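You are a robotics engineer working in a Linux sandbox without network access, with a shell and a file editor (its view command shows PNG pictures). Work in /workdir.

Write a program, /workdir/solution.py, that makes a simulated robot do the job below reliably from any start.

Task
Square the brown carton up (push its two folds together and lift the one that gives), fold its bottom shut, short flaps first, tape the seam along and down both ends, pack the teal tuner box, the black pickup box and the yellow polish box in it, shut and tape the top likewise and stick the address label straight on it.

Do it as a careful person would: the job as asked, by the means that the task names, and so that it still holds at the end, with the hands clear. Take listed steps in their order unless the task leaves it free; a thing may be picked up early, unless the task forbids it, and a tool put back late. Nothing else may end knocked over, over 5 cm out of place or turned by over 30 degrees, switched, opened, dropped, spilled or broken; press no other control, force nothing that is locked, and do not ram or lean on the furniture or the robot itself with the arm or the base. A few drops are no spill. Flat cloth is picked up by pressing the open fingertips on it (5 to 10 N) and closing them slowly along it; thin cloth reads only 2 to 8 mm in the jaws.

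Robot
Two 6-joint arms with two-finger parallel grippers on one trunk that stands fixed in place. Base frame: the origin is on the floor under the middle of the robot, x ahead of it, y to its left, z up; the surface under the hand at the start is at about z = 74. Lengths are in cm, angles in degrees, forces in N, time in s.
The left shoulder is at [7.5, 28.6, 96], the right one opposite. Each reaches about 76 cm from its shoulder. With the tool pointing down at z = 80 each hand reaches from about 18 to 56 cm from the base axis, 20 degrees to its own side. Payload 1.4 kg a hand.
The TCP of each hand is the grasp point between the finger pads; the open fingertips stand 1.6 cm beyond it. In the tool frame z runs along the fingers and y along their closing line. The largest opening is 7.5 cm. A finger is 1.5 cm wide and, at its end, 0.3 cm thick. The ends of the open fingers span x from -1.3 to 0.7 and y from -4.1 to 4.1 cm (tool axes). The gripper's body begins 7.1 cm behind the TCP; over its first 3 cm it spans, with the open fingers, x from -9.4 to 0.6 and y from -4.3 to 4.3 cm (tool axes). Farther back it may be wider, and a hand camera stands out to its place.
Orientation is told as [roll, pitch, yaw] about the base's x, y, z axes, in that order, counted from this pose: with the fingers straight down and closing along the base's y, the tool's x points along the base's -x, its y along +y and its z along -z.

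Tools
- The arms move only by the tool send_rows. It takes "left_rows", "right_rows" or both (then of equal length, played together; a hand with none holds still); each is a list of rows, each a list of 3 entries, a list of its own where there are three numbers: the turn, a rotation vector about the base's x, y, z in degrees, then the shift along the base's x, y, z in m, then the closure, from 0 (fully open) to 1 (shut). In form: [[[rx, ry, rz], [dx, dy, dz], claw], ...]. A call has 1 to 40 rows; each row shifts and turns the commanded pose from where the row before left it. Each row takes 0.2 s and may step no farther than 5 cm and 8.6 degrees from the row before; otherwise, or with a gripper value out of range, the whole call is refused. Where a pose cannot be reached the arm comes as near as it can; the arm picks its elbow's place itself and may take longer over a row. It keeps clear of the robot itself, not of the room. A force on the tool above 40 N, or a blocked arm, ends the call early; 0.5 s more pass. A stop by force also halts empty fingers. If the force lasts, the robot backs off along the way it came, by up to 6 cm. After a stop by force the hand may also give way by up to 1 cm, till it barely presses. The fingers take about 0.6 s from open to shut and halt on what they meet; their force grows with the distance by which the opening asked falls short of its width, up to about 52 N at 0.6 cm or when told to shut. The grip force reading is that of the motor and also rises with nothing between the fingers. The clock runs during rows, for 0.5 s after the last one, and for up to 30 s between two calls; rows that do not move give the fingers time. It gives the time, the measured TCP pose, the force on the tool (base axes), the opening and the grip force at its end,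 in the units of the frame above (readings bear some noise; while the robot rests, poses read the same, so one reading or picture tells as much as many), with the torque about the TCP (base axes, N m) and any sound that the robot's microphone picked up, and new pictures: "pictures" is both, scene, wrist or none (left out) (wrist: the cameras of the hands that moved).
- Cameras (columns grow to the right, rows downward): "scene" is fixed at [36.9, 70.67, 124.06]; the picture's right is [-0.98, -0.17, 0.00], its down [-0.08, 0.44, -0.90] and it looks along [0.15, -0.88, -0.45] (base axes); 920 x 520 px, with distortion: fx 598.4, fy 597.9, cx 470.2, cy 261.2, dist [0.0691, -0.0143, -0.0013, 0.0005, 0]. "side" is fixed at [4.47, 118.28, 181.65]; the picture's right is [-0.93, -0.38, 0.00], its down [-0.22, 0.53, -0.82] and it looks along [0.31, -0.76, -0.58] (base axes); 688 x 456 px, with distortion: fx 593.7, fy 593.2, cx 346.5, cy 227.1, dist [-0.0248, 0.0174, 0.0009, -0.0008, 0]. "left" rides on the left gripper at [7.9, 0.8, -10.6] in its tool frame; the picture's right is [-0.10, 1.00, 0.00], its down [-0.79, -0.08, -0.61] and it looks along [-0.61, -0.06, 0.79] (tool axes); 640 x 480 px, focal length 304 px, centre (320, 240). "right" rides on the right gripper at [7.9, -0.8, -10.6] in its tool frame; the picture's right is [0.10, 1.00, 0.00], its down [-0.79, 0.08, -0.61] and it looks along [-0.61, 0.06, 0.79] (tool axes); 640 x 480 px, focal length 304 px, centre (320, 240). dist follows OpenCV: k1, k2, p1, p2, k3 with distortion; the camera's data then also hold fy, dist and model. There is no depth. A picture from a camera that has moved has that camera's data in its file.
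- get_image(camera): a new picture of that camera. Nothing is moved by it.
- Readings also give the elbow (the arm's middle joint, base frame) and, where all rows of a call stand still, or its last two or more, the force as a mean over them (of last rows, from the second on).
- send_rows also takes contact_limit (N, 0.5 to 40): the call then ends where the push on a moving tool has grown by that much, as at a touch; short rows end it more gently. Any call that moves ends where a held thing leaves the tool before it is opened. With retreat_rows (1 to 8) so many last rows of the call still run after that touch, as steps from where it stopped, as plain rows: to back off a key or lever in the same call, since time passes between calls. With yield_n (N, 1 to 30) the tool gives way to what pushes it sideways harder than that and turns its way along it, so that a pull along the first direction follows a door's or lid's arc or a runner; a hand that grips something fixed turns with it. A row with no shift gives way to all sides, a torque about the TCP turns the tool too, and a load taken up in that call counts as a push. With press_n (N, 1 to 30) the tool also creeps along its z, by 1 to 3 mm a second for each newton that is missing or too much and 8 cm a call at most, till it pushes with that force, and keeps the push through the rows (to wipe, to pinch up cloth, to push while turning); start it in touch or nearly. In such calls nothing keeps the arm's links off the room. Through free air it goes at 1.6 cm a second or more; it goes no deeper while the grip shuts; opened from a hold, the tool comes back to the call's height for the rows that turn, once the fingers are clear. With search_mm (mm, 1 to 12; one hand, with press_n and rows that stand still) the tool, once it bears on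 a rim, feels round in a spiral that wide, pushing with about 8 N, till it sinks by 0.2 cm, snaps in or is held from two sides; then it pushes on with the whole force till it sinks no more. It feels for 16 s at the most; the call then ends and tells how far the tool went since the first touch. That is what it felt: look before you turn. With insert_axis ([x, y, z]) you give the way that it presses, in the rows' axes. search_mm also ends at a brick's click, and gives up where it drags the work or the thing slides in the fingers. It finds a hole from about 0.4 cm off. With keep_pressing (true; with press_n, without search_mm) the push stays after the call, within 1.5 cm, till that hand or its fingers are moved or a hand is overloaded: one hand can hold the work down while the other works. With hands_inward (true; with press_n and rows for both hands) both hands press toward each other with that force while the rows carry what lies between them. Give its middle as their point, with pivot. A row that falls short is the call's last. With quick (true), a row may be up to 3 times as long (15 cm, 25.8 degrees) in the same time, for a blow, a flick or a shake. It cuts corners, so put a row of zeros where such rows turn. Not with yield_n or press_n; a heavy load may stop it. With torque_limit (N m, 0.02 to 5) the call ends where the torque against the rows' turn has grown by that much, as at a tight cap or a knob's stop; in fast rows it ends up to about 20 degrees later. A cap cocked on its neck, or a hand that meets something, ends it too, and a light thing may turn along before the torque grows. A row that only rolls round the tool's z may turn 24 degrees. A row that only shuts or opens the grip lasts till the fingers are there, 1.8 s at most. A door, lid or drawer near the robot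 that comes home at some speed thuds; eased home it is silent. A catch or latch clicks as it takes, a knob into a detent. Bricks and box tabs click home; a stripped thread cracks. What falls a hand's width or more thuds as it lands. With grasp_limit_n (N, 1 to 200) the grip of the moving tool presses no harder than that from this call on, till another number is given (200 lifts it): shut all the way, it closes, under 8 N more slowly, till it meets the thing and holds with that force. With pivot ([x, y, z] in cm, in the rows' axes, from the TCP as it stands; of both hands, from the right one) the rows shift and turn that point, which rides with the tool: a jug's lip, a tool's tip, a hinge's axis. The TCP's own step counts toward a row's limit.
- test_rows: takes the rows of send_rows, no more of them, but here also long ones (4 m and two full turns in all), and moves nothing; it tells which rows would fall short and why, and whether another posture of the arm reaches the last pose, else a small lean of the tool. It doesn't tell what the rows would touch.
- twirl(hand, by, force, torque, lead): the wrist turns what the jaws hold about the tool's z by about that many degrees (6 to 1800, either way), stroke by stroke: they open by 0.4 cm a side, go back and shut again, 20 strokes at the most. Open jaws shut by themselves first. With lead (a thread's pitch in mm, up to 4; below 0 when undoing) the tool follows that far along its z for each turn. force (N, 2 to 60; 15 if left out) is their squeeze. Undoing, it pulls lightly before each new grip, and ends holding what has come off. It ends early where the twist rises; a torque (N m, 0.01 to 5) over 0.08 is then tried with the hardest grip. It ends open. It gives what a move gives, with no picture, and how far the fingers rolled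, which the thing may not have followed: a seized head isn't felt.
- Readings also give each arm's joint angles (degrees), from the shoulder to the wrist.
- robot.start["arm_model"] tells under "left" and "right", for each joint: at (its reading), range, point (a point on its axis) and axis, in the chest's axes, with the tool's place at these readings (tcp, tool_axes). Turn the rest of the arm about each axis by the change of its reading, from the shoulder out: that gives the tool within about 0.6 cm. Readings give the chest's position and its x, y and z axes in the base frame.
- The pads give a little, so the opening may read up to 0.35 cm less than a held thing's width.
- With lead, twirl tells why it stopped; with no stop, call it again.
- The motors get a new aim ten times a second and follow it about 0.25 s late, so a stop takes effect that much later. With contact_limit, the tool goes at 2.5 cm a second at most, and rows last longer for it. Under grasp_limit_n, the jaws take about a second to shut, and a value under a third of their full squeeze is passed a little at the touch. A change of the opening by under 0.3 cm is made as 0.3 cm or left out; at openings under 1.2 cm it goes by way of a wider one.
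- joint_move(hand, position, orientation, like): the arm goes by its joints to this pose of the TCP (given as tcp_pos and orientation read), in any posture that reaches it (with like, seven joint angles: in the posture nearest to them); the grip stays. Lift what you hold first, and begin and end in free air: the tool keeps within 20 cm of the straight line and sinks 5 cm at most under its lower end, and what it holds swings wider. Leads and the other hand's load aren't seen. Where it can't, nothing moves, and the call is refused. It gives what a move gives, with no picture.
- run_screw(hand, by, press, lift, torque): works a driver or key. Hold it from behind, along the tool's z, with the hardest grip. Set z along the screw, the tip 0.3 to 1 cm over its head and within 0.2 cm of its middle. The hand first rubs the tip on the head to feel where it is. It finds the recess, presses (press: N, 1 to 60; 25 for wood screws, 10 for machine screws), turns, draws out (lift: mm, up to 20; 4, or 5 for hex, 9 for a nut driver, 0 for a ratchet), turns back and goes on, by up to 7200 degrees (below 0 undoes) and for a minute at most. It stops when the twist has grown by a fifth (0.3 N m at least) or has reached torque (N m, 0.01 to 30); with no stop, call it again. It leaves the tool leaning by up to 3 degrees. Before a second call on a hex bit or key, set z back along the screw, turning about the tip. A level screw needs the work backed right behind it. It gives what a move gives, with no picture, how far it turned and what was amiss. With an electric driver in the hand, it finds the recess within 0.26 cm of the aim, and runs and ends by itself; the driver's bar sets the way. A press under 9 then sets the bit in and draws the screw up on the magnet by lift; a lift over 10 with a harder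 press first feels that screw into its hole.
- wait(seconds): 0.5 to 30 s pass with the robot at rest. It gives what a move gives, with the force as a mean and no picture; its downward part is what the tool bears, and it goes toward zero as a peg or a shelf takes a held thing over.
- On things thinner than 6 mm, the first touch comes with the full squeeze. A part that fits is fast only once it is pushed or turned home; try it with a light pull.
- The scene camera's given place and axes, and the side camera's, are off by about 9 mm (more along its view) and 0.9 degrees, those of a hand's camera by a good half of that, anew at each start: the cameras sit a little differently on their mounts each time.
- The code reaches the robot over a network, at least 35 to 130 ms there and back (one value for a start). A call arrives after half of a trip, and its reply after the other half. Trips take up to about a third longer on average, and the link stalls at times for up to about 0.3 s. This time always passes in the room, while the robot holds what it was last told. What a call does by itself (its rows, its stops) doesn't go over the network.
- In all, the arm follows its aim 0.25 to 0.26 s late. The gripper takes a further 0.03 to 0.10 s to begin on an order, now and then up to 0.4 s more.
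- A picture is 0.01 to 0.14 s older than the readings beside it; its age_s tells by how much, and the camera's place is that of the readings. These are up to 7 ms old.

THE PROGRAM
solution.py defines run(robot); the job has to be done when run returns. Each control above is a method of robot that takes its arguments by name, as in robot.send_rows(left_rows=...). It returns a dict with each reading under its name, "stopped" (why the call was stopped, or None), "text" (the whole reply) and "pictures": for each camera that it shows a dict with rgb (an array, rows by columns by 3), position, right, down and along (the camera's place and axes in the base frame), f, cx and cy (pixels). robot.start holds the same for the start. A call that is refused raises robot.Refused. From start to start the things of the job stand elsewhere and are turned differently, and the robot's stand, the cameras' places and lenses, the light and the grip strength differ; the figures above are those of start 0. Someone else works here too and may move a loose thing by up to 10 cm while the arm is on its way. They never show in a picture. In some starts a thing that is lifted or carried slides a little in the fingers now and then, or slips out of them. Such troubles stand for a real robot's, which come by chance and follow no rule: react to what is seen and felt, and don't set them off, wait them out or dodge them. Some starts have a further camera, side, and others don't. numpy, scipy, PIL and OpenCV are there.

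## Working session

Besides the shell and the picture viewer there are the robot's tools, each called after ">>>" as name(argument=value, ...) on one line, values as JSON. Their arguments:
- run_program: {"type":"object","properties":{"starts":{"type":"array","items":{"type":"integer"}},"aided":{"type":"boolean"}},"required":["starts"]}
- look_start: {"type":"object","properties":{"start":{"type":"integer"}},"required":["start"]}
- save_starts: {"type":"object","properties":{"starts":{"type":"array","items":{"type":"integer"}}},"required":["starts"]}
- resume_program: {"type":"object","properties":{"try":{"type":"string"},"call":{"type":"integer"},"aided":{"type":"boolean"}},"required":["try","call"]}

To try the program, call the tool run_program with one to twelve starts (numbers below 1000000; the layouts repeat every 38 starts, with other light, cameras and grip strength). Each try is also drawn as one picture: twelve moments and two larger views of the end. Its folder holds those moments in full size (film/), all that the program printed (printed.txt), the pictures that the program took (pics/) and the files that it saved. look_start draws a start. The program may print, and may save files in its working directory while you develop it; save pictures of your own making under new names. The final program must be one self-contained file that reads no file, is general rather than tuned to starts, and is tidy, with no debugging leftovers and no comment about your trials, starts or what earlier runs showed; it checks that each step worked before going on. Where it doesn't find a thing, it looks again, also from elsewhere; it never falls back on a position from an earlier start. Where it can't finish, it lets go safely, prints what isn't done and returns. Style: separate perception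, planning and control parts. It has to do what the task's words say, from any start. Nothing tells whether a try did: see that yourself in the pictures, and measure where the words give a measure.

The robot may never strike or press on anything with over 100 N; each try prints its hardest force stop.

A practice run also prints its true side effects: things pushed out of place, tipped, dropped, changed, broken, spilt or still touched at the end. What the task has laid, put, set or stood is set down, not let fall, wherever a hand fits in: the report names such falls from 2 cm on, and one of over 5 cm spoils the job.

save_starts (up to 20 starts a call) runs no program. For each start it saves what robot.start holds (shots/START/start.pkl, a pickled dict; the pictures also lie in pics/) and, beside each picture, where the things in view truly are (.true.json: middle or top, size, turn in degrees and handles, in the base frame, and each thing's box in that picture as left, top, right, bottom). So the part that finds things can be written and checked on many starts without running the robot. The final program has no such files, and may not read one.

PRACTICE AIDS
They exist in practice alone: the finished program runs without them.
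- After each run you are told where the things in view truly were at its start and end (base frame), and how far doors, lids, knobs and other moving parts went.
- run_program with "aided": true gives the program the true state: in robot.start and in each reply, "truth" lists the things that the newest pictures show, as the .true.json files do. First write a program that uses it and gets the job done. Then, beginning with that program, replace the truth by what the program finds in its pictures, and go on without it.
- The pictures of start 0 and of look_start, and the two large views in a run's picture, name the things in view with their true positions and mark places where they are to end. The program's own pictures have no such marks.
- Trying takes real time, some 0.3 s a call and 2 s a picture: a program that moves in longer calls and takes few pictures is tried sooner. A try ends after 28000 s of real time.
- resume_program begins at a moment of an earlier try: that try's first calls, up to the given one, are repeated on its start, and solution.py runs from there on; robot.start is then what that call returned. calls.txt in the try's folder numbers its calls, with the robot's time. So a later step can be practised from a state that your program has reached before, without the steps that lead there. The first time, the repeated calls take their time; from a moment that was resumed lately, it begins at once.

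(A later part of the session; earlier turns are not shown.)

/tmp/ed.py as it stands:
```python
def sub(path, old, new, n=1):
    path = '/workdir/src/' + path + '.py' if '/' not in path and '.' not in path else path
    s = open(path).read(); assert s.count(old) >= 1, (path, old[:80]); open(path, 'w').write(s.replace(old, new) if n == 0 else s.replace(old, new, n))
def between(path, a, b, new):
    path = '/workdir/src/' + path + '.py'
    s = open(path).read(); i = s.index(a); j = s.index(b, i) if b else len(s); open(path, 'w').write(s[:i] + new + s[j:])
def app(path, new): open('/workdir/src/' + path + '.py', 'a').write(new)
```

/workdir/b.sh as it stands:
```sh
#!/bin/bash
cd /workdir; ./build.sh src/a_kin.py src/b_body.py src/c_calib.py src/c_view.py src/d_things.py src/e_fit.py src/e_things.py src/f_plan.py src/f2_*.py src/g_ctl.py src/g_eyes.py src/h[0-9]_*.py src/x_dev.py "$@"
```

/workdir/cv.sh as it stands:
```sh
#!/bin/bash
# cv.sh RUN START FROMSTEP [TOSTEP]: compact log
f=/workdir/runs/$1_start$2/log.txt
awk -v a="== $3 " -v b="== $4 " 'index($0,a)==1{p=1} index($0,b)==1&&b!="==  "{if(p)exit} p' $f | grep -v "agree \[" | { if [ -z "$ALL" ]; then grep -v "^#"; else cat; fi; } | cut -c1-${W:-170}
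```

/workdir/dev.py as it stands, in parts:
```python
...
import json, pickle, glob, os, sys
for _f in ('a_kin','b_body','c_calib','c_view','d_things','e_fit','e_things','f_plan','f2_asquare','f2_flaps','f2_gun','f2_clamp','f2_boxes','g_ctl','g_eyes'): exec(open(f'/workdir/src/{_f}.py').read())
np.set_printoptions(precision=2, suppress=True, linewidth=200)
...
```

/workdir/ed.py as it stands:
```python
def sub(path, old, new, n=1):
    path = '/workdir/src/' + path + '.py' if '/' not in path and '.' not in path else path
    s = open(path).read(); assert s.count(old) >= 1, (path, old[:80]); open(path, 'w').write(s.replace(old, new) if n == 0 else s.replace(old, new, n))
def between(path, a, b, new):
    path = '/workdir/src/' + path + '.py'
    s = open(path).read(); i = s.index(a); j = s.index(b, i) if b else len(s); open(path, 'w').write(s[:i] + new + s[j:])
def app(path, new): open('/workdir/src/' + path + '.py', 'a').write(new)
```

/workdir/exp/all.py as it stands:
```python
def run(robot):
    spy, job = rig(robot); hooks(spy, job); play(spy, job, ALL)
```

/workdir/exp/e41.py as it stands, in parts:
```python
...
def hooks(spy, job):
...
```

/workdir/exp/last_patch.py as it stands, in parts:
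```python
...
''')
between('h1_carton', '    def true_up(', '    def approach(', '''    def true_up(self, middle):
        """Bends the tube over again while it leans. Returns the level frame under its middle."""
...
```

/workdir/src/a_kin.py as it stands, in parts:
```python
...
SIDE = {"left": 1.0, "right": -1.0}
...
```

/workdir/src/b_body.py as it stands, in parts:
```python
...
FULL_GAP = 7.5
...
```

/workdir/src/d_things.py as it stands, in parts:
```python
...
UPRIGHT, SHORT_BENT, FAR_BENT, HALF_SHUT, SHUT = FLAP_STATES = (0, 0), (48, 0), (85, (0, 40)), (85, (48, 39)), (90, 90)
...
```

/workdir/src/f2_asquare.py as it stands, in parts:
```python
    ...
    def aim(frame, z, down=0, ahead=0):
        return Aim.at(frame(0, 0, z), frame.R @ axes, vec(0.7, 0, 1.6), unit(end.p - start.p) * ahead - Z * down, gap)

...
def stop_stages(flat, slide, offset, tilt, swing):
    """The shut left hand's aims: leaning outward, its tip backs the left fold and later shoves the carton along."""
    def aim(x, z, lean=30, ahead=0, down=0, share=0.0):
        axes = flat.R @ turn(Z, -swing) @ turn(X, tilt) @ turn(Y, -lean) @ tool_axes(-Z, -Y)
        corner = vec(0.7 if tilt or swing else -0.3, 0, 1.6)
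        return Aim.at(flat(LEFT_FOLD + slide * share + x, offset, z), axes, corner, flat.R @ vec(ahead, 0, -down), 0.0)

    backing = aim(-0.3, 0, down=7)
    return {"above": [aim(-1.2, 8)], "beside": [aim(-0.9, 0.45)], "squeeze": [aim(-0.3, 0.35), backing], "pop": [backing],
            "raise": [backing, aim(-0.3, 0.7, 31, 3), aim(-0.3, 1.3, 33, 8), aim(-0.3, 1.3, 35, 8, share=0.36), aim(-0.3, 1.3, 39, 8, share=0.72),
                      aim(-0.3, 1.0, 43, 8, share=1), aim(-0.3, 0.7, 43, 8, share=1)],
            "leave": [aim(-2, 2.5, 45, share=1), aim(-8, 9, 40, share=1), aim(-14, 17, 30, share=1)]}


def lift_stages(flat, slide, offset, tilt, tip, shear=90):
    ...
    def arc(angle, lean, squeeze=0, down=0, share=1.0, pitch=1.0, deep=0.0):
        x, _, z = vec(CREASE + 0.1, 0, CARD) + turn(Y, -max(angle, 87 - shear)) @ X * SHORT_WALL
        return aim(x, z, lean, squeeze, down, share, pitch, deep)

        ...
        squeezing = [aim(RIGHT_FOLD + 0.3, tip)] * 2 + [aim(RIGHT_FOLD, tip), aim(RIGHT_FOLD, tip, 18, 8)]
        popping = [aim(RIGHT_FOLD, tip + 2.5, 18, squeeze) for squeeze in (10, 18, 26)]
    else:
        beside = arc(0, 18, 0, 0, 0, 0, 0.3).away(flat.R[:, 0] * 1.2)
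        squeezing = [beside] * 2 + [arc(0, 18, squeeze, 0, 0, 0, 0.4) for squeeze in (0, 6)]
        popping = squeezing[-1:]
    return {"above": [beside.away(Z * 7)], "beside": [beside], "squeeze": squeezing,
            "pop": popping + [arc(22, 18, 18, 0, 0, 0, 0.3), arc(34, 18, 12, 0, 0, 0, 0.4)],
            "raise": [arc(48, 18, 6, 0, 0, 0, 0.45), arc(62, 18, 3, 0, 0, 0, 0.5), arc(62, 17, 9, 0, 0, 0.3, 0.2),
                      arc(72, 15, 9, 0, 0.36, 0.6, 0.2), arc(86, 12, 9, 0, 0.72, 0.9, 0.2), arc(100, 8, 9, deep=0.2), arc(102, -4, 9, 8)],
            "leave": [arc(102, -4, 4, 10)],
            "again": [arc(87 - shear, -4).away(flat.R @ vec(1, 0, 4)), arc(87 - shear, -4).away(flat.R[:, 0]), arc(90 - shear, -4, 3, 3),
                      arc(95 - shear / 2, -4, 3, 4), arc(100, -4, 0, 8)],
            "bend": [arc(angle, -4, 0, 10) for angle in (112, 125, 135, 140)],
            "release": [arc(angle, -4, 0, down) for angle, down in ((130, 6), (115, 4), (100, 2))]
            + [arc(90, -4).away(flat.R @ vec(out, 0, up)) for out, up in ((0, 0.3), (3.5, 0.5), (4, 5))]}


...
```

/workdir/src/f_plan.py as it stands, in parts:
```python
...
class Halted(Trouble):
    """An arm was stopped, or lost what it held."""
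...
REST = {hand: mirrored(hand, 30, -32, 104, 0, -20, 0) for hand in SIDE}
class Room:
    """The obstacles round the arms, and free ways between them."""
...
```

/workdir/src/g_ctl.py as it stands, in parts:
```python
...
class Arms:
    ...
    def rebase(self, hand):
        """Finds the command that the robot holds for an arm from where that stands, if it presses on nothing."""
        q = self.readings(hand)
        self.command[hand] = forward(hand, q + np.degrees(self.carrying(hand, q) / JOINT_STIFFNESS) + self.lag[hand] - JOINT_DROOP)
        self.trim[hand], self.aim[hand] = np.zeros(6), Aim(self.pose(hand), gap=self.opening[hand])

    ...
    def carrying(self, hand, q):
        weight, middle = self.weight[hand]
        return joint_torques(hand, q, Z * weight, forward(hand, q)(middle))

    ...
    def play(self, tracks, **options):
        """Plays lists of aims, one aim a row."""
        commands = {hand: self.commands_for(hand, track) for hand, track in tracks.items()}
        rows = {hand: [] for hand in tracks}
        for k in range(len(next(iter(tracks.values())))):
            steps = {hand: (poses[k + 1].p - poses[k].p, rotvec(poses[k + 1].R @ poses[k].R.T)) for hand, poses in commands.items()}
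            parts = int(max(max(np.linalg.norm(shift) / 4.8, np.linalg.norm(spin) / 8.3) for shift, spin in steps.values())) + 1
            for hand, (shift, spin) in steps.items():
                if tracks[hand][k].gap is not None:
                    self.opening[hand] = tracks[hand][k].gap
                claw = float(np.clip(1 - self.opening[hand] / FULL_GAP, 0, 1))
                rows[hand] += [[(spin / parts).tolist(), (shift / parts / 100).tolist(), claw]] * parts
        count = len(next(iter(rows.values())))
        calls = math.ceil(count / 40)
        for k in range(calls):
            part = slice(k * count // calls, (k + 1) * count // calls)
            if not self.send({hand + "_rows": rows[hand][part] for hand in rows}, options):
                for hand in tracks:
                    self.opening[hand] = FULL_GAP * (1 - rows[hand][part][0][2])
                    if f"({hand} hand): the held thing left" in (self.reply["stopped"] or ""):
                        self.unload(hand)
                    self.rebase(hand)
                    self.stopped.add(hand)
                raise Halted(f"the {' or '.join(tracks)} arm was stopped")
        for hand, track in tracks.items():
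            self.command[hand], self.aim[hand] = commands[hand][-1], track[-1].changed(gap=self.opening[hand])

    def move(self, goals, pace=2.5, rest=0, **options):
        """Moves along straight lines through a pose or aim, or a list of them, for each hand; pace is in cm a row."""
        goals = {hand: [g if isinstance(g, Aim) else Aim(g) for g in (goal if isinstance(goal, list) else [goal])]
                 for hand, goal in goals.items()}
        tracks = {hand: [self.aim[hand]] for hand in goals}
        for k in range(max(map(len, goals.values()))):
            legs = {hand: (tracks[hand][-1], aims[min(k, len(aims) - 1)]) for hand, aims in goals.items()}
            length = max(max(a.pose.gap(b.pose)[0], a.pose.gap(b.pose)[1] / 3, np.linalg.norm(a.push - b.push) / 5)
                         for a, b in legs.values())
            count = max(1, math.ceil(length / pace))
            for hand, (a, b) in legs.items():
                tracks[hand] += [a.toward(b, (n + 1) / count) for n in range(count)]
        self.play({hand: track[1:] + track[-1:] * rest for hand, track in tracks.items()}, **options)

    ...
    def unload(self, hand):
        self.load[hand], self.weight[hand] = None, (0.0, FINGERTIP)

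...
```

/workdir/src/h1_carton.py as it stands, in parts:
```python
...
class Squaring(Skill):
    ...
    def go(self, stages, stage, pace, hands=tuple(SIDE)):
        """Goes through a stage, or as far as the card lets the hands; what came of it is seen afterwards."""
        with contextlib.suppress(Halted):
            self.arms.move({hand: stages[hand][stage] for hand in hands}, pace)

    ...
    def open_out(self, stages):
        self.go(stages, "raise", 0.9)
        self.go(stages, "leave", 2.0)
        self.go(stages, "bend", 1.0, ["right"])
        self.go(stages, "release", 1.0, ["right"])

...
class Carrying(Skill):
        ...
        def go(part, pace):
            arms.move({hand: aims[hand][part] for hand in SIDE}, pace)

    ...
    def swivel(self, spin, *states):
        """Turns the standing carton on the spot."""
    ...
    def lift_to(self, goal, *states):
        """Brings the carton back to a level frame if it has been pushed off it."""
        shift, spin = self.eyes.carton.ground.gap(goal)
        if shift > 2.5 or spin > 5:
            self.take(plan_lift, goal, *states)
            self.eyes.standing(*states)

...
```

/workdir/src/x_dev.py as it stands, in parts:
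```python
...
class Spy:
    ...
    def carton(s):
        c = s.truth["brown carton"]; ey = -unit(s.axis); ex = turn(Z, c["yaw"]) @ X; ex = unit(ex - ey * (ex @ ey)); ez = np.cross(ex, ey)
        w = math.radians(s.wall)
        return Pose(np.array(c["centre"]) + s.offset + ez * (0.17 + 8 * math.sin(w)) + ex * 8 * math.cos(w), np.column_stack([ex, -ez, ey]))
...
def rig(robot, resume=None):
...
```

```bash
cd /workdir; ALL=1 W=150 ./cv.sh 093 40 square_up | grep -v "^   note" | sed -n 5,80p
```

```text
#58 t74 l [42.1 22.9 74.6] F1 g0.0 r [ 52.6 -11.3  76.5] F2 g7.49 w 2.0 
#59 t74 l [42.1 22.9 74.6] F1 g0.0 r [ 52.6 -11.4  76.4] F6 g7.49 w 2.0 
#60 t75 l [42.1 23.  74.6] F1 g0.0 w 2.0 
#61 t78 l [42.2 22.7 74.3] F15 g0.0 r [ 51.9 -10.1  76.5] F7 g7.49 w 2.0 
#62 t84 l [42.3 23.1 74.3] F19 g0.0 r [51.1 -7.2 84.6] F10 g7.49 w 32.5 
   spread 36.38
   TRUE [46.4  5.6 78.7] 106.8 up 90 wall 32.5 B [0, 0, 0, 0] T [0, 0, 0, 0]
#64 t86 l [42.2 22.9 74.8] F6 g0.0 r [49.9 -2.9 89.3] F8 g7.49 w 58.4 
   TRUE [45.6  7.9 81.4] 107.5 up 90 wall 58.7 B [0, 0, 0, 0] T [0, 0, 0, 0]
#66 t87 r [50.1 -3.7 89.1] F2 g7.49 w 56.4 
#67 t90 r [ 50.  -12.1  91.2] F4 g7.49 w 13.2 
#68 t91 l [41.9 22.  75.4] F2 g0.0 w 13.2 
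#69 t92 l [41.9 24.1 83.3] F3 g0.0 w 13.2 
   TRUE [46.4  3.5 76.2] 106.3 up 90 wall 13.2 B [0, 0, 0, 0] T [0, 0, 0, 0]
#71 t94 l [ 41.9  12.  100.4] F4 g0.0 w 13.2 
#73 t97 r [43.2 -9.5 99.8] F1 g7.49 w 13.2 
   SEEN [45.9  3.6 76.3] 106.5 shear 75 [-6  3  0  0] agree 0.18 views 2 cpu 2.08
   TRUE [46.4  3.5 76.2] 106.3 up 90 wall 13.2 B [0, 0, 0, 0] T [0, 0, 0, 0]
#75 t101 l [ 31.   32.  102.6] F4 g0.0 w 13.2 
#76 t103 r [ 51.4 -11.8  86. ] F2 g7.49 w 13.2 
#77 t105 l [41.2 23.1 82.2] F2 g0.0 w 13.2 
#78 t107 l [41.3 22.8 74.7] F1 g0.0 r [ 51.4 -11.8  78.8] F4 g7.49 w 13.2 
#79 t108 l [41.3 22.8 74.7] F1 g0.0 r [ 51.6 -11.9  78.7] F7 g7.49 w 13.2 
#80 t109 l [41.4 22.8 74.7] F3 g0.0 r [ 51.2 -11.9  78.5] F7 g7.49 w 13.2 
#81 t110 l [41.3 22.8 74.6] F1 g0.0 r [ 51.6 -11.9  78.8] F2 g7.49 w 13.2 
#82 t113 l [41.4 22.6 74.3] F18 g0.0 r [50.8 -9.9 79.1] F7 g7.49 w 14.8 
#83 t116 l [41.4 22.6 74.3] F17 g0.0 r [48.8 -4.9 85.4] F4 g7.49 w 45.8 
#84 t121 l [42.  19.1 74.5] F38 g0.0 r [47.5 -0.7 92.5] F19 g7.51 w 64.0 
   TRUE [45.7  5.5 84. ] 108.1 up 89 wall 64.0 B [0, 0, 1, 0] T [0, 0, 0, 0]
#86 t122 r [47.7  0.  93.6] F14 g7.51 w 63.6 
#87 t123 r [47.9 -1.  93.7] F7 g7.49 w 62.9 stopped in row 3 (left hand): the force on the tool passed its limit at 40 N (the readings are from after 
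!  MISHAP the right arm was stopped ['square_up:2917', 'true_up:2327', 'rebend:2342', 'open_out:3138', 'move:2001', 'play:1985']
   TRUE [46.   5.  84.4] 108.6 up 89 wall 62.9 B [0, 0, 1, 0] T [0, 0, 0, 0]
#89 t125 l [41.9 20.6 74.2] F14 g0.0 w 57.3 
#90 t126 l [38.9 25.6 79.6] F2 g0.0 w 38.6 
#91 t127 r [48.  -0.9 93.3] F6 g7.49 w 38.4 
#92 t129 r [ 46.4  -2.3 100.8] F4 g7.49 w 16.6 
#93 t132 r [ 30.8 -31.8 102.2] F3 g7.49 w 16.6 
#94 t133 r [ 30.7 -31.9 102.5] F3 g7.49 w 16.6 
#95 t135 l [ 29.2  35.9 100.6] F2 g0.0 w 16.6 
#96 t137 l [38.4 18.4 97.9] F4 g0.0 w 16.6 
#98 t140 r [ 40.9  -7.2 100. ] F2 g7.49 w 16.6 
   SEEN [44.2  7.9 76.7] 107.4 shear 72 [-6  3 -6 12] agree 0.18 views 2 cpu 2.15
   TRUE [44.6  7.6 76.7] 107.5 up 90 wall 16.6 B [0, 0, 1, 0] T [0, 0, 0, 0]
#100 t144 l [ 29.2  36.  100.6] F2 g0.0 w 16.6 
#101 t146 r [49.6 -7.6 86.7] F2 g7.49 w 16.6 
#102 t150 l [35.5 30.6 80.4] F2 g0.0 w 16.6 
#103 t152 l [35.5 30.3 74.8] F7 g0.0 r [49.7 -7.6 81.4] F2 g7.49 w 16.6 stopped in row 7 (left hand): the force on the tool passed its limit at 40 N (
#104 t157 l [37.1 25.8 74.7] F21 g0.0 r [49.2 -5.8 80.2] F6 g7.49 w 17.0 
#105 t160 l [38.  27.  74.7] F14 g0.0 r [46.7 -1.2 85.5] F2 g7.49 w 46.0 
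#106 t167 l [40.6 13.2 76.1] F4 g0.0 r [45.4  2.6 89.4] F8 g7.49 w 135.0 
#107 t170 l [36.6 27.4 91.5] F2 g0.0 r [45.9  2.1 89.3] F4 g7.49 w 119.5 
#108 t173 r [43.9  7.5 86. ] F28 g7.49 w 135.1 
#109 t179 r [49.6 -6.7 95.7] F1 g7.49 w 83.4 
#110 t182 l [ 40.1  12.4 100.4] F4 g0.0 w 83.4 
#111 t182 l [ 40.5  12.3 100.3] F3 g0.0 w 83.4 
#113 t184 r [ 39.8  -6.1 101.2] F1 g7.49 w 83.4 
#114 t185 r [ 40.   -6.1 101.2] F5 g7.49 w 83.4 
   SEEN [46.2 -0.8 82.3] 110.6 shear 6 [0 0 0 0] agree 0.19 views 2 cpu 2.6
   TRUE [46.3 -0.8 82.3] 109.9 up 90 wall 83.4 B [0, 0, 1, 0] T [0, 0, 0, 0]
== stand_up from call 115 cpu 11 MB 142
   rear right [46.2 -0.8] 111 -> [43.5 -1. ] 38 tool z [ 0.6  0.7 -0.4] cpu 1.2
#116 t191 l [ 31.3  32.  102.6] F2 g0.0 w 83.4 
#117 t198 r [33.8 -6.6 92. ] F2 g7.49 w 83.4 
#118 t199 r [36.  -3.7 90.6] F3 g7.49 w 83.4 
#119 t201 r [35.9 -3.8 90.2] F2 g1.87 w 83.4 
#120 t205 r [45.6 -0.2 99.8] F3 g0.58 w 82.4 
#121 t206 r [45.5 -0.2 99.8] F3 g0.26 w 82.1 
#122 t212 r [ 49.1  -7.  100.5] F2 g0.26 w 82.1 
#123 t213 r [ 49.   -7.  100.2] F7 g0.26 w 82.1 
#124 t214 r [ 49.2  -7.  100.3] F5 g0.26 w 82.1 
#125 t215 r [49.4 -6.7 98.3] F6 g0.26 w 82.2 
#126 t216 r [49.4 -6.7 98.3] F1 g3.96 w 82.1 
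#127 t218 r [ 47.3  -8.2 102.6] F1 g3.96 w 82.1 
#128 t220 l [ 37.5  11.1 104.3] F4 g0.0 w 82.1 
#130 t222 r [ 35.6  -7.5 105.8] F2 g3.96 w 82.1 
```

```bash
cd /workdir; cat > /tmp/p.py <<'E'
from ed import *
sub('f2_asquare','''            "raise": [backing, aim(-0.3, 0.7, 31, 3), aim(-0.3, 1.3, 33, 8), aim(-0.3, 1.3, 35, 8, share=0.36), aim(-0.3, 1.3, 39, 8, share=0.72),
                      aim(-0.3, 1.0, 43, 8, share=1), aim(-0.3, 0.7, 43, 8, share=1)],
''','''            "raise": [backing, aim(-0.3, 0.9, 31, 3), aim(0.3, 2.1, 33, 8)],
            "shove": [aim(0.2, 2.2, 35, 8, share=0.36), aim(-0.2, 1.7, 39, 8, share=0.72), aim(-0.3, 1.1, 43, 8, share=1), aim(-0.3, 0.7, 43, 8, share=1)],
''')
sub('f2_asquare','''arc(62, 17, 9, 0, 0, 0.3, 0.2),
                      arc(72, 15,''','''arc(62, 17, 9, 0, 0, 0.3, 0.2)],
            "shove": [arc(72, 15,''')
sub('h1_carton','''        self.go(stages, "raise", 0.9)
''','''        self.go(stages, "raise", 0.7)
        self.go(stages, "shove", 0.9)
''')
between('g_ctl','''                for hand in tracks:
                    self.opening[hand] = FULL_GAP * (1''','''                raise Halted(f"the {' or '.join(tracks)}''','''                for hand in tracks:
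                    self.opening[hand] = FULL_GAP * (1 - rows[hand][part][0][2])
                self.take_stock(tracks)
''')
sub('g_ctl','''    def move(self, goals''','''    def take_stock(self, moved):
        """Notes what a stop has changed, in the hands that moved and in the one that it names."""
        why = self.reply["stopped"] or ""
        for hand in SIDE:
            if f"({hand} hand): the held thing left" in why:
                self.unload(hand)
            if hand in moved or f"({hand} hand)" in why:
                self.rebase(hand)
        self.stopped = set(SIDE)

    def move(self, goals''')
E
python3 /tmp/p.py; sed -n '/def play/,/def move/p' src/g_ctl.py | tail -28
cat > exp/e47.py <<'E'
TRIES = 3
def run(robot):
    spy, job = rig(robot, "091_start41/turn_over"); hooks(spy, job); job.eyes.frame = job.eyes.carton.ground
    job.carrying.swivel(-17, SHUT)
    play(spy, job, "turn_over")
    job.carrying.swivel(-17, UPRIGHT)
    job.carrying.lift_to(job.bench, UPRIGHT)
    play(spy, job, "pack")
E
./b.sh exp/e41.py exp/e47.py; grep "== turn_over" runs/091_start41/log.txt
```

```text
            for hand, (shift, spin) in steps.items():
                if tracks[hand][k].gap is not None:
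                    self.opening[hand] = tracks[hand][k].gap
                claw = float(np.clip(1 - self.opening[hand] / FULL_GAP, 0, 1))
                rows[hand] += [[(spin / parts).tolist(), (shift / parts / 100).tolist(), claw]] * parts
        count = len(next(iter(rows.values())))
        calls = math.ceil(count / 40)
        for k in range(calls):
            part = slice(k * count // calls, (k + 1) * count // calls)
            if not self.send({hand + "_rows": rows[hand][part] for hand in rows}, options):
                for hand in tracks:
                    self.opening[hand] = FULL_GAP * (1 - rows[hand][part][0][2])
                self.take_stock(tracks)
                raise Halted(f"the {' or '.join(tracks)} arm was stopped")
        for hand, track in tracks.items():
            self.command[hand], self.aim[hand] = commands[hand][-1], track[-1].changed(gap=self.opening[hand])

    def take_stock(self, moved):
        """Notes what a stop has changed, in the hands that moved and in the one that it names."""
        why = self.reply["stopped"] or ""
        for hand in SIDE:
            if f"({hand} hand): the held thing left" in why:
                self.unload(hand)
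            if hand in moved or f"({hand} hand)" in why:
                self.rebase(hand)
        self.stopped = set(SIDE)

    def move(self, goals, pace=2.5, rest=0, **options):
== turn_over from call 191 cpu 59 MB 276
```

>>> resume_program(try="091_start41", call=191, aided=true)

```text
start 41: the program ran to its end; ended at 653 s after 118 calls; force stops 0; side effects: none; picture: runs/094_start41/film.png
truly, at the start (base frame, cm): brown carton middle [54.1, 8.7, 74.2], turned -106.0 degrees; teal tuner box middle [48.1, -24.9, 76.0], turned -80.0 degrees; brown carton inside top [49.8, 9.9, 82.3], turned -106.0 degrees; black pickup box middle [39.2, -25.2, 75.7], turned -81.0 degrees; yellow polish box middle [40.2, -35.7, 75.7], turned -173.0 degrees; address label middle [59.9, -34.5, 81.5], turned -70.0 degrees; brown carton back bottom flap middle [40.8, -4.1, 75.1], turned to 0.0 degrees (shut 90.0, open 0.0); brown carton right bottom flap middle [40.3, -7.1, 74.5], turned to -0.0 degrees (shut 90.0, open 0.0); brown carton front bottom flap middle [45.3, 11.3, 74.2], turned to 0.0 degrees (shut 90.0, open 0.0); brown carton left bottom flap middle [46.5, 14.0, 74.8], turned to 0.0 degrees (shut 90.0, open 0.0); brown carton right wall middle [48.7, -9.6, 74.5], turned to 2.0 degrees (shut 90.0, open 0.0); brown carton back wall middle [49.5, -6.7, 75.1], turned to 178.0 degrees (shut 90.0, open 0.0); brown carton right top flap middle [57.1, -12.0, 74.5], turned to -0.0 degrees (shut 90.0, open 0.0); brown carton left wall middle [54.9, 11.6, 74.8], turned to 2.0 degrees (shut 90.0, open 0.0); brown carton back top flap middle [58.3, -9.3, 75.1], turned to 0.0 degrees (shut 90.0, open 0.0); label feeder middle [62.4, -33.6,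 77.7], turned -70.0 degrees
truly, at the end (base frame, cm): brown carton middle [48.2, -8.0, 79.2], turned -144.0 degrees; teal tuner box middle [43.8, 3.5, 76.7], turned -147.0 degrees; brown carton inside top [43.4, -1.4, 74.8], turned -144.0 degrees; black pickup box middle [48.3, -3.3, 76.4], turned -143.0 degrees; yellow polish box middle [47.5, -2.4, 79.9], turned -142.0 degrees; address label middle [59.9, -34.5, 81.5], turned -70.0 degrees; brown carton back top flap middle [38.5, 5.3, 88.4], turned to -0.3 degrees (shut 90.0, open 0.0); brown carton right top flap middle [34.3, -8.0, 88.0], turned to -1.1 degrees (shut 90.0, open 0.0); brown carton front top flap middle [48.1, -7.9, 88.4], turned to 1.0 degrees (shut 90.0, open 0.0); brown carton left top flap middle [52.4, 5.3, 88.0], turned to 0.0 degrees (shut 90.0, open 0.0); brown carton back wall middle [38.6, 5.3, 79.2], turned to 90.0 degrees (shut 90.0, open 0.0); brown carton right wall middle [34.3, -7.9, 79.2], turned to 90.0 degrees (shut 90.0, open 0.0); brown carton left wall middle [52.4, 5.3, 79.2], turned to 90.0 degrees (shut 90.0, open 0.0); brown carton back bottom flap middle [41.0, 2.0, 74.2], turned to 90.0 degrees (shut 90.0, open 0.0); brown carton left bottom flap middle [49.1, 2.9, 74.5], turned to 89.7 degrees (shut 90.0, open 0.0); brown carton front bottom flap middle [45.8, -4.7, 74.2], turned to 90.0 degrees (shut 90.0, open 0.0)
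truly, parts that move: brown carton back bottom flap turns from 90 (shut) to 0 (open) degrees: 0 at the start, -2.1 to 90.3 on the way, 90 at the end; brown carton right bottom flap turns from 90 (shut) to 0 (open) degrees: -0 at the start, -0 to 99 on the way, 89.8 at the end; brown carton front bottom flap turns from 90 (shut) to 0 (open) degrees: 0 at the start, -1.5 to 90.3 on the way, 90 at the end; brown carton left bottom flap turns from 90 (shut) to 0 (open) degrees: 0 at the start, 0 to 95 on the way, 89.7 at the end; brown carton right wall turns from 90 (shut) to 0 (open) degrees: 2 at the start, 2 to 135.1 on the way, 90 at the end; brown carton back wall turns from 90 (shut) to 0 (open) degrees: 178 at the start, 45 to 178 on the way, 90 at the end; brown carton right top flap turns from 90 (shut) to 0 (open) degrees: -0 at the start, -1.1 to 0.1 on the way, -1.1 at the end; brown carton left wall turns from 90 (shut) to 0 (open) degrees: 2 at the start, 2 to 135.1 on the way, 90 at the end
all done
all done
```

```bash
cd /workdir; grep -v "agree \[\|^   note" runs/094_start41/log.txt | cut -c1-150 | awk '/== pack/{p=1} !p || !/^#/' | head -70
```

```text
#192 t400 l [42.7 12.9 87.9] F4 g0.0 w 90.0 
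#193 t403 r [ 41.3 -14.9  87.7] F4 g0.0 w 90.0 
#194 t404 l [42.7 12.8 87.7] F2 g0.0 w 90.0 
#195 t409 l [46.6 12.3 87.6] F5 g0.0 r [ 37.3 -14.3  87.8] F1 g0.0 w 90.0 
#196 t411 l [ 36.2  11.5 104.2] F1 g0.0 w 90.0 
#198 t414 r [ 35.8 -13.6 104.3] F3 g0.0 w 90.0 
   SEEN [42.  -1.  87.2] 17.8 shear 0 [48 90 69 75] agree 0.19 views 2 cpu 0.79
   TRUE [42.  -0.9 87.1] 18.0 up 180 wall 90.0 B [90, 90, 90, 90] T [0, 0, 1, 0]
== turn_over from call 199 cpu 4 MB 132
#200 t419 l [30.4  6.7 88. ] F2 g0.0 w 90.0 
#201 t422 r [53.4 -8.9 87.9] F1 g0.0 w 90.0 
#202 t423 l [30.5  6.9 87.6] F4 g0.0 r [53.4 -9.  87.6] F2 g0.0 w 90.0 
#203 t428 l [28.1  1.9 87.6] F2 g0.0 r [56.  -3.7 87.6] F6 g0.0 w 90.0 
#204 t432 l [ 36.2  11.2 104.6] F1 g0.0 w 90.0 
#206 t435 r [ 33.4  -8.5 106.1] F2 g0.0 w 90.0 
   SEEN [41.8 -1.1 87.2] 42.4 shear 0 [90 90 18 90] agree 0.22 views 2 cpu 0.78
   TRUE [41.7 -0.9 87.1] 43.0 up 180 wall 90.0 B [90, 90, 90, 90] T [0, 0, 1, 0]
   clamp [ 3. -8.  6.] [ 3. -8.  6.] -> [43.5 -1. ] 38 cpu 0.56
#208 t441 l [50.9  9.4 84. ] F2 g0.0 w 90.0 
#209 t445 r [29.7 -8.4 83.4] F2 g0.0 w 90.0 
#210 t446 l [49.7  8.2 84. ] F3 g0.0 r [30.8 -7.2 83.5] F2 g0.0 w 90.0 
#211 t447 l [50.1  8.3 84.1] F4 g0.0 r [30.7 -7.2 83.4] F2 g0.0 w 90.0 
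#212 t448 l [50.1  8.3 83.8] F4 g0.0 w 90.0 
#213 t450 l [49.1  7.7 83.8] F5 g0.0 r [31.7 -6.9 83.6] F11 g0.0 w 90.0 
#214 t452 l [51.1  5.1 88.2] F7 g0.0 r [33.8 -9.5 87.8] F10 g0.0 w 90.0 
#215 t454 l [51.8  4.3 90.3] F13 g0.0 r [ 34.4 -10.2  89.9] F8 g0.0 w 90.0 
#216 t458 l [48.1 11.5 88.5] F8 g0.0 r [29.8 -1.8 88.3] F7 g0.0 w 90.0 
#217 t460 l [52.4  5.8 86.3] F4 g0.0 r [33.8 -7.1 85.7] F8 g0.0 w 90.0 
#218 t461 l [53.9  4.  84.6] F7 g0.0 r [35.1 -8.5 84.4] F12 g0.0 w 90.0 
#219 t464 l [56.3  5.9 83.9] F8 g0.0 r [ 33.  -10.6  83.6] F4 g0.0 w 90.0 
#220 t468 l [36.4  6.9 98.7] F4 g0.0 w 90.0 
#222 t472 r [32.5 -9.1 96.5] F2 g0.0 w 90.0 
   SEEN [43.7 -1.  79.3] 36.2 shear 0 [0 0 0 3] agree 0.2 views 2 cpu 0.97
   TRUE [43.6 -1.  79.2] 37.0 up 0 wall 90.0 B [90, 90, 90, 90] T [0, 0, 1, 0]
== end from call 223 cpu 10
#224 t478 l [43.9 12.6 80. ] F2 g0.0 w 90.0 
#225 t482 r [ 43.7 -14.7  79.9] F3 g0.0 w 90.0 
#226 t483 l [44.2 12.8 79.9] F2 g0.0 r [ 43.3 -14.9  79.7] F1 g0.0 w 90.0 
#227 t484 l [44.1 12.9 79.8] F2 g0.0 r [ 43.3 -15.   79.7] F4 g0.0 w 90.0 
#228 t489 l [47.9 12.6 79.7] F3 g0.0 r [ 39.2 -14.5  79.7] F3 g0.0 w 90.0 
#229 t491 l [38.1 10.1 97.7] F1 g0.0 w 90.0 
#231 t494 r [ 37.9 -10.5  98.1] F5 g0.0 w 90.0 
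   SEEN [43.7 -0.7 79.3] 20.8 shear 0 [0 0 0 0] agree 0.17 views 2 cpu 0.57
   TRUE [43.7 -0.8 79.2] 21.0 up 0 wall 90.0 B [90, 90, 90, 90] T [0, 0, 1, 0]
#233 t501 l [32.   6.6 79.9] F2 g0.0 w 90.0 
#234 t505 r [55.6 -7.9 79.7] F1 g0.0 w 90.0 
#235 t510 l [29.9  2.2 79.8] F3 g0.0 r [57.8 -3.3 80. ] F2 g0.0 w 90.0 
#236 t514 l [33.6  6.6 97.6] F3 g0.0 w 90.0 
#238 t517 r [ 37.9 -10.2  98.1] F4 g0.0 w 90.0 
   SEEN [43.6 -0.7 79.3] 43.5 shear 0 [0 0 0 0] agree 0.2 views 2 cpu 0.88
   TRUE [43.6 -0.7 79.2] 43.0 up 0 wall 90.0 B [90, 90, 90, 90] T [0, 0, 1, 0]
   clamp [3. 8. 6.] [3. 8. 6.] -> [43.5 -1. ] 38 cpu 0.29
#240 t527 l [53.3  9.  81.3] F2 g0.0 w 90.0 
#241 t531 r [ 33.9 -11.   81.8] F2 g0.0 w 90.0 
#242 t532 l [52.2  8.  81. ] F5 g0.0 r [35.3 -9.8 81.8] F3 g0.0 w 90.0 
#243 t533 l [52.6  8.  81.1] F5 g0.0 w 90.0 
#244 t534 l [52.6  8.  80.9] F3 g0.0 w 90.0 
#245 t536 l [51.9  7.2 80.7] F7 g0.0 r [35.9 -9.1 82.2] F7 g0.0 w 90.0 
#246 t538 l [52.6  6.  81.6] F5 g0.0 r [35.1 -8.8 83.4] F9 g0.0 w 90.0 
#247 t538 l [52.6  6.  80.6] F4 g0.0 r [35.  -8.7 82.1] F9 g0.0 w 90.0 
#248 t541 l [54.6  7.8 80.9] F6 g0.0 r [ 33.1 -10.2  82.1] F2 g0.0 w 90.0 
#249 t544 l [37.6 11.5 96.4] F3 g0.0 w 90.0 
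#251 t548 r [ 37.3 -13.4  96.5] F3 g0.0 w 90.0 
   SEEN [43.5 -1.1 79.3] 36.4 shear 0 [0 0 0 0] agree 0.18 views 2 cpu 0.52
   TRUE [43.6 -1.  79.2] 36.0 up 0 wall 90.0 B [90, 90, 90, 90] T [0, 0, 1, 0]
== pack from call 252 cpu 18 MB 143
   in carton teal tuner box [ 2.9  3.6 -2.6] 0
   in carton black pickup box [ 2.6 -4.5 -2.9] 3
   in carton yellow polish box [ 2.4 -3.3  0.6] 3
   SEEN [43.3 -1.3 79.3] 35.1 shear 0 [0 0 0 0] agree 0.2 views 2 cpu 0.74
```

```bash
cd /workdir; ./b.sh exp/e41.py exp/all.py; rm -rf bak/src095; cp -r src bak/src095
```

```text
(no output)
```

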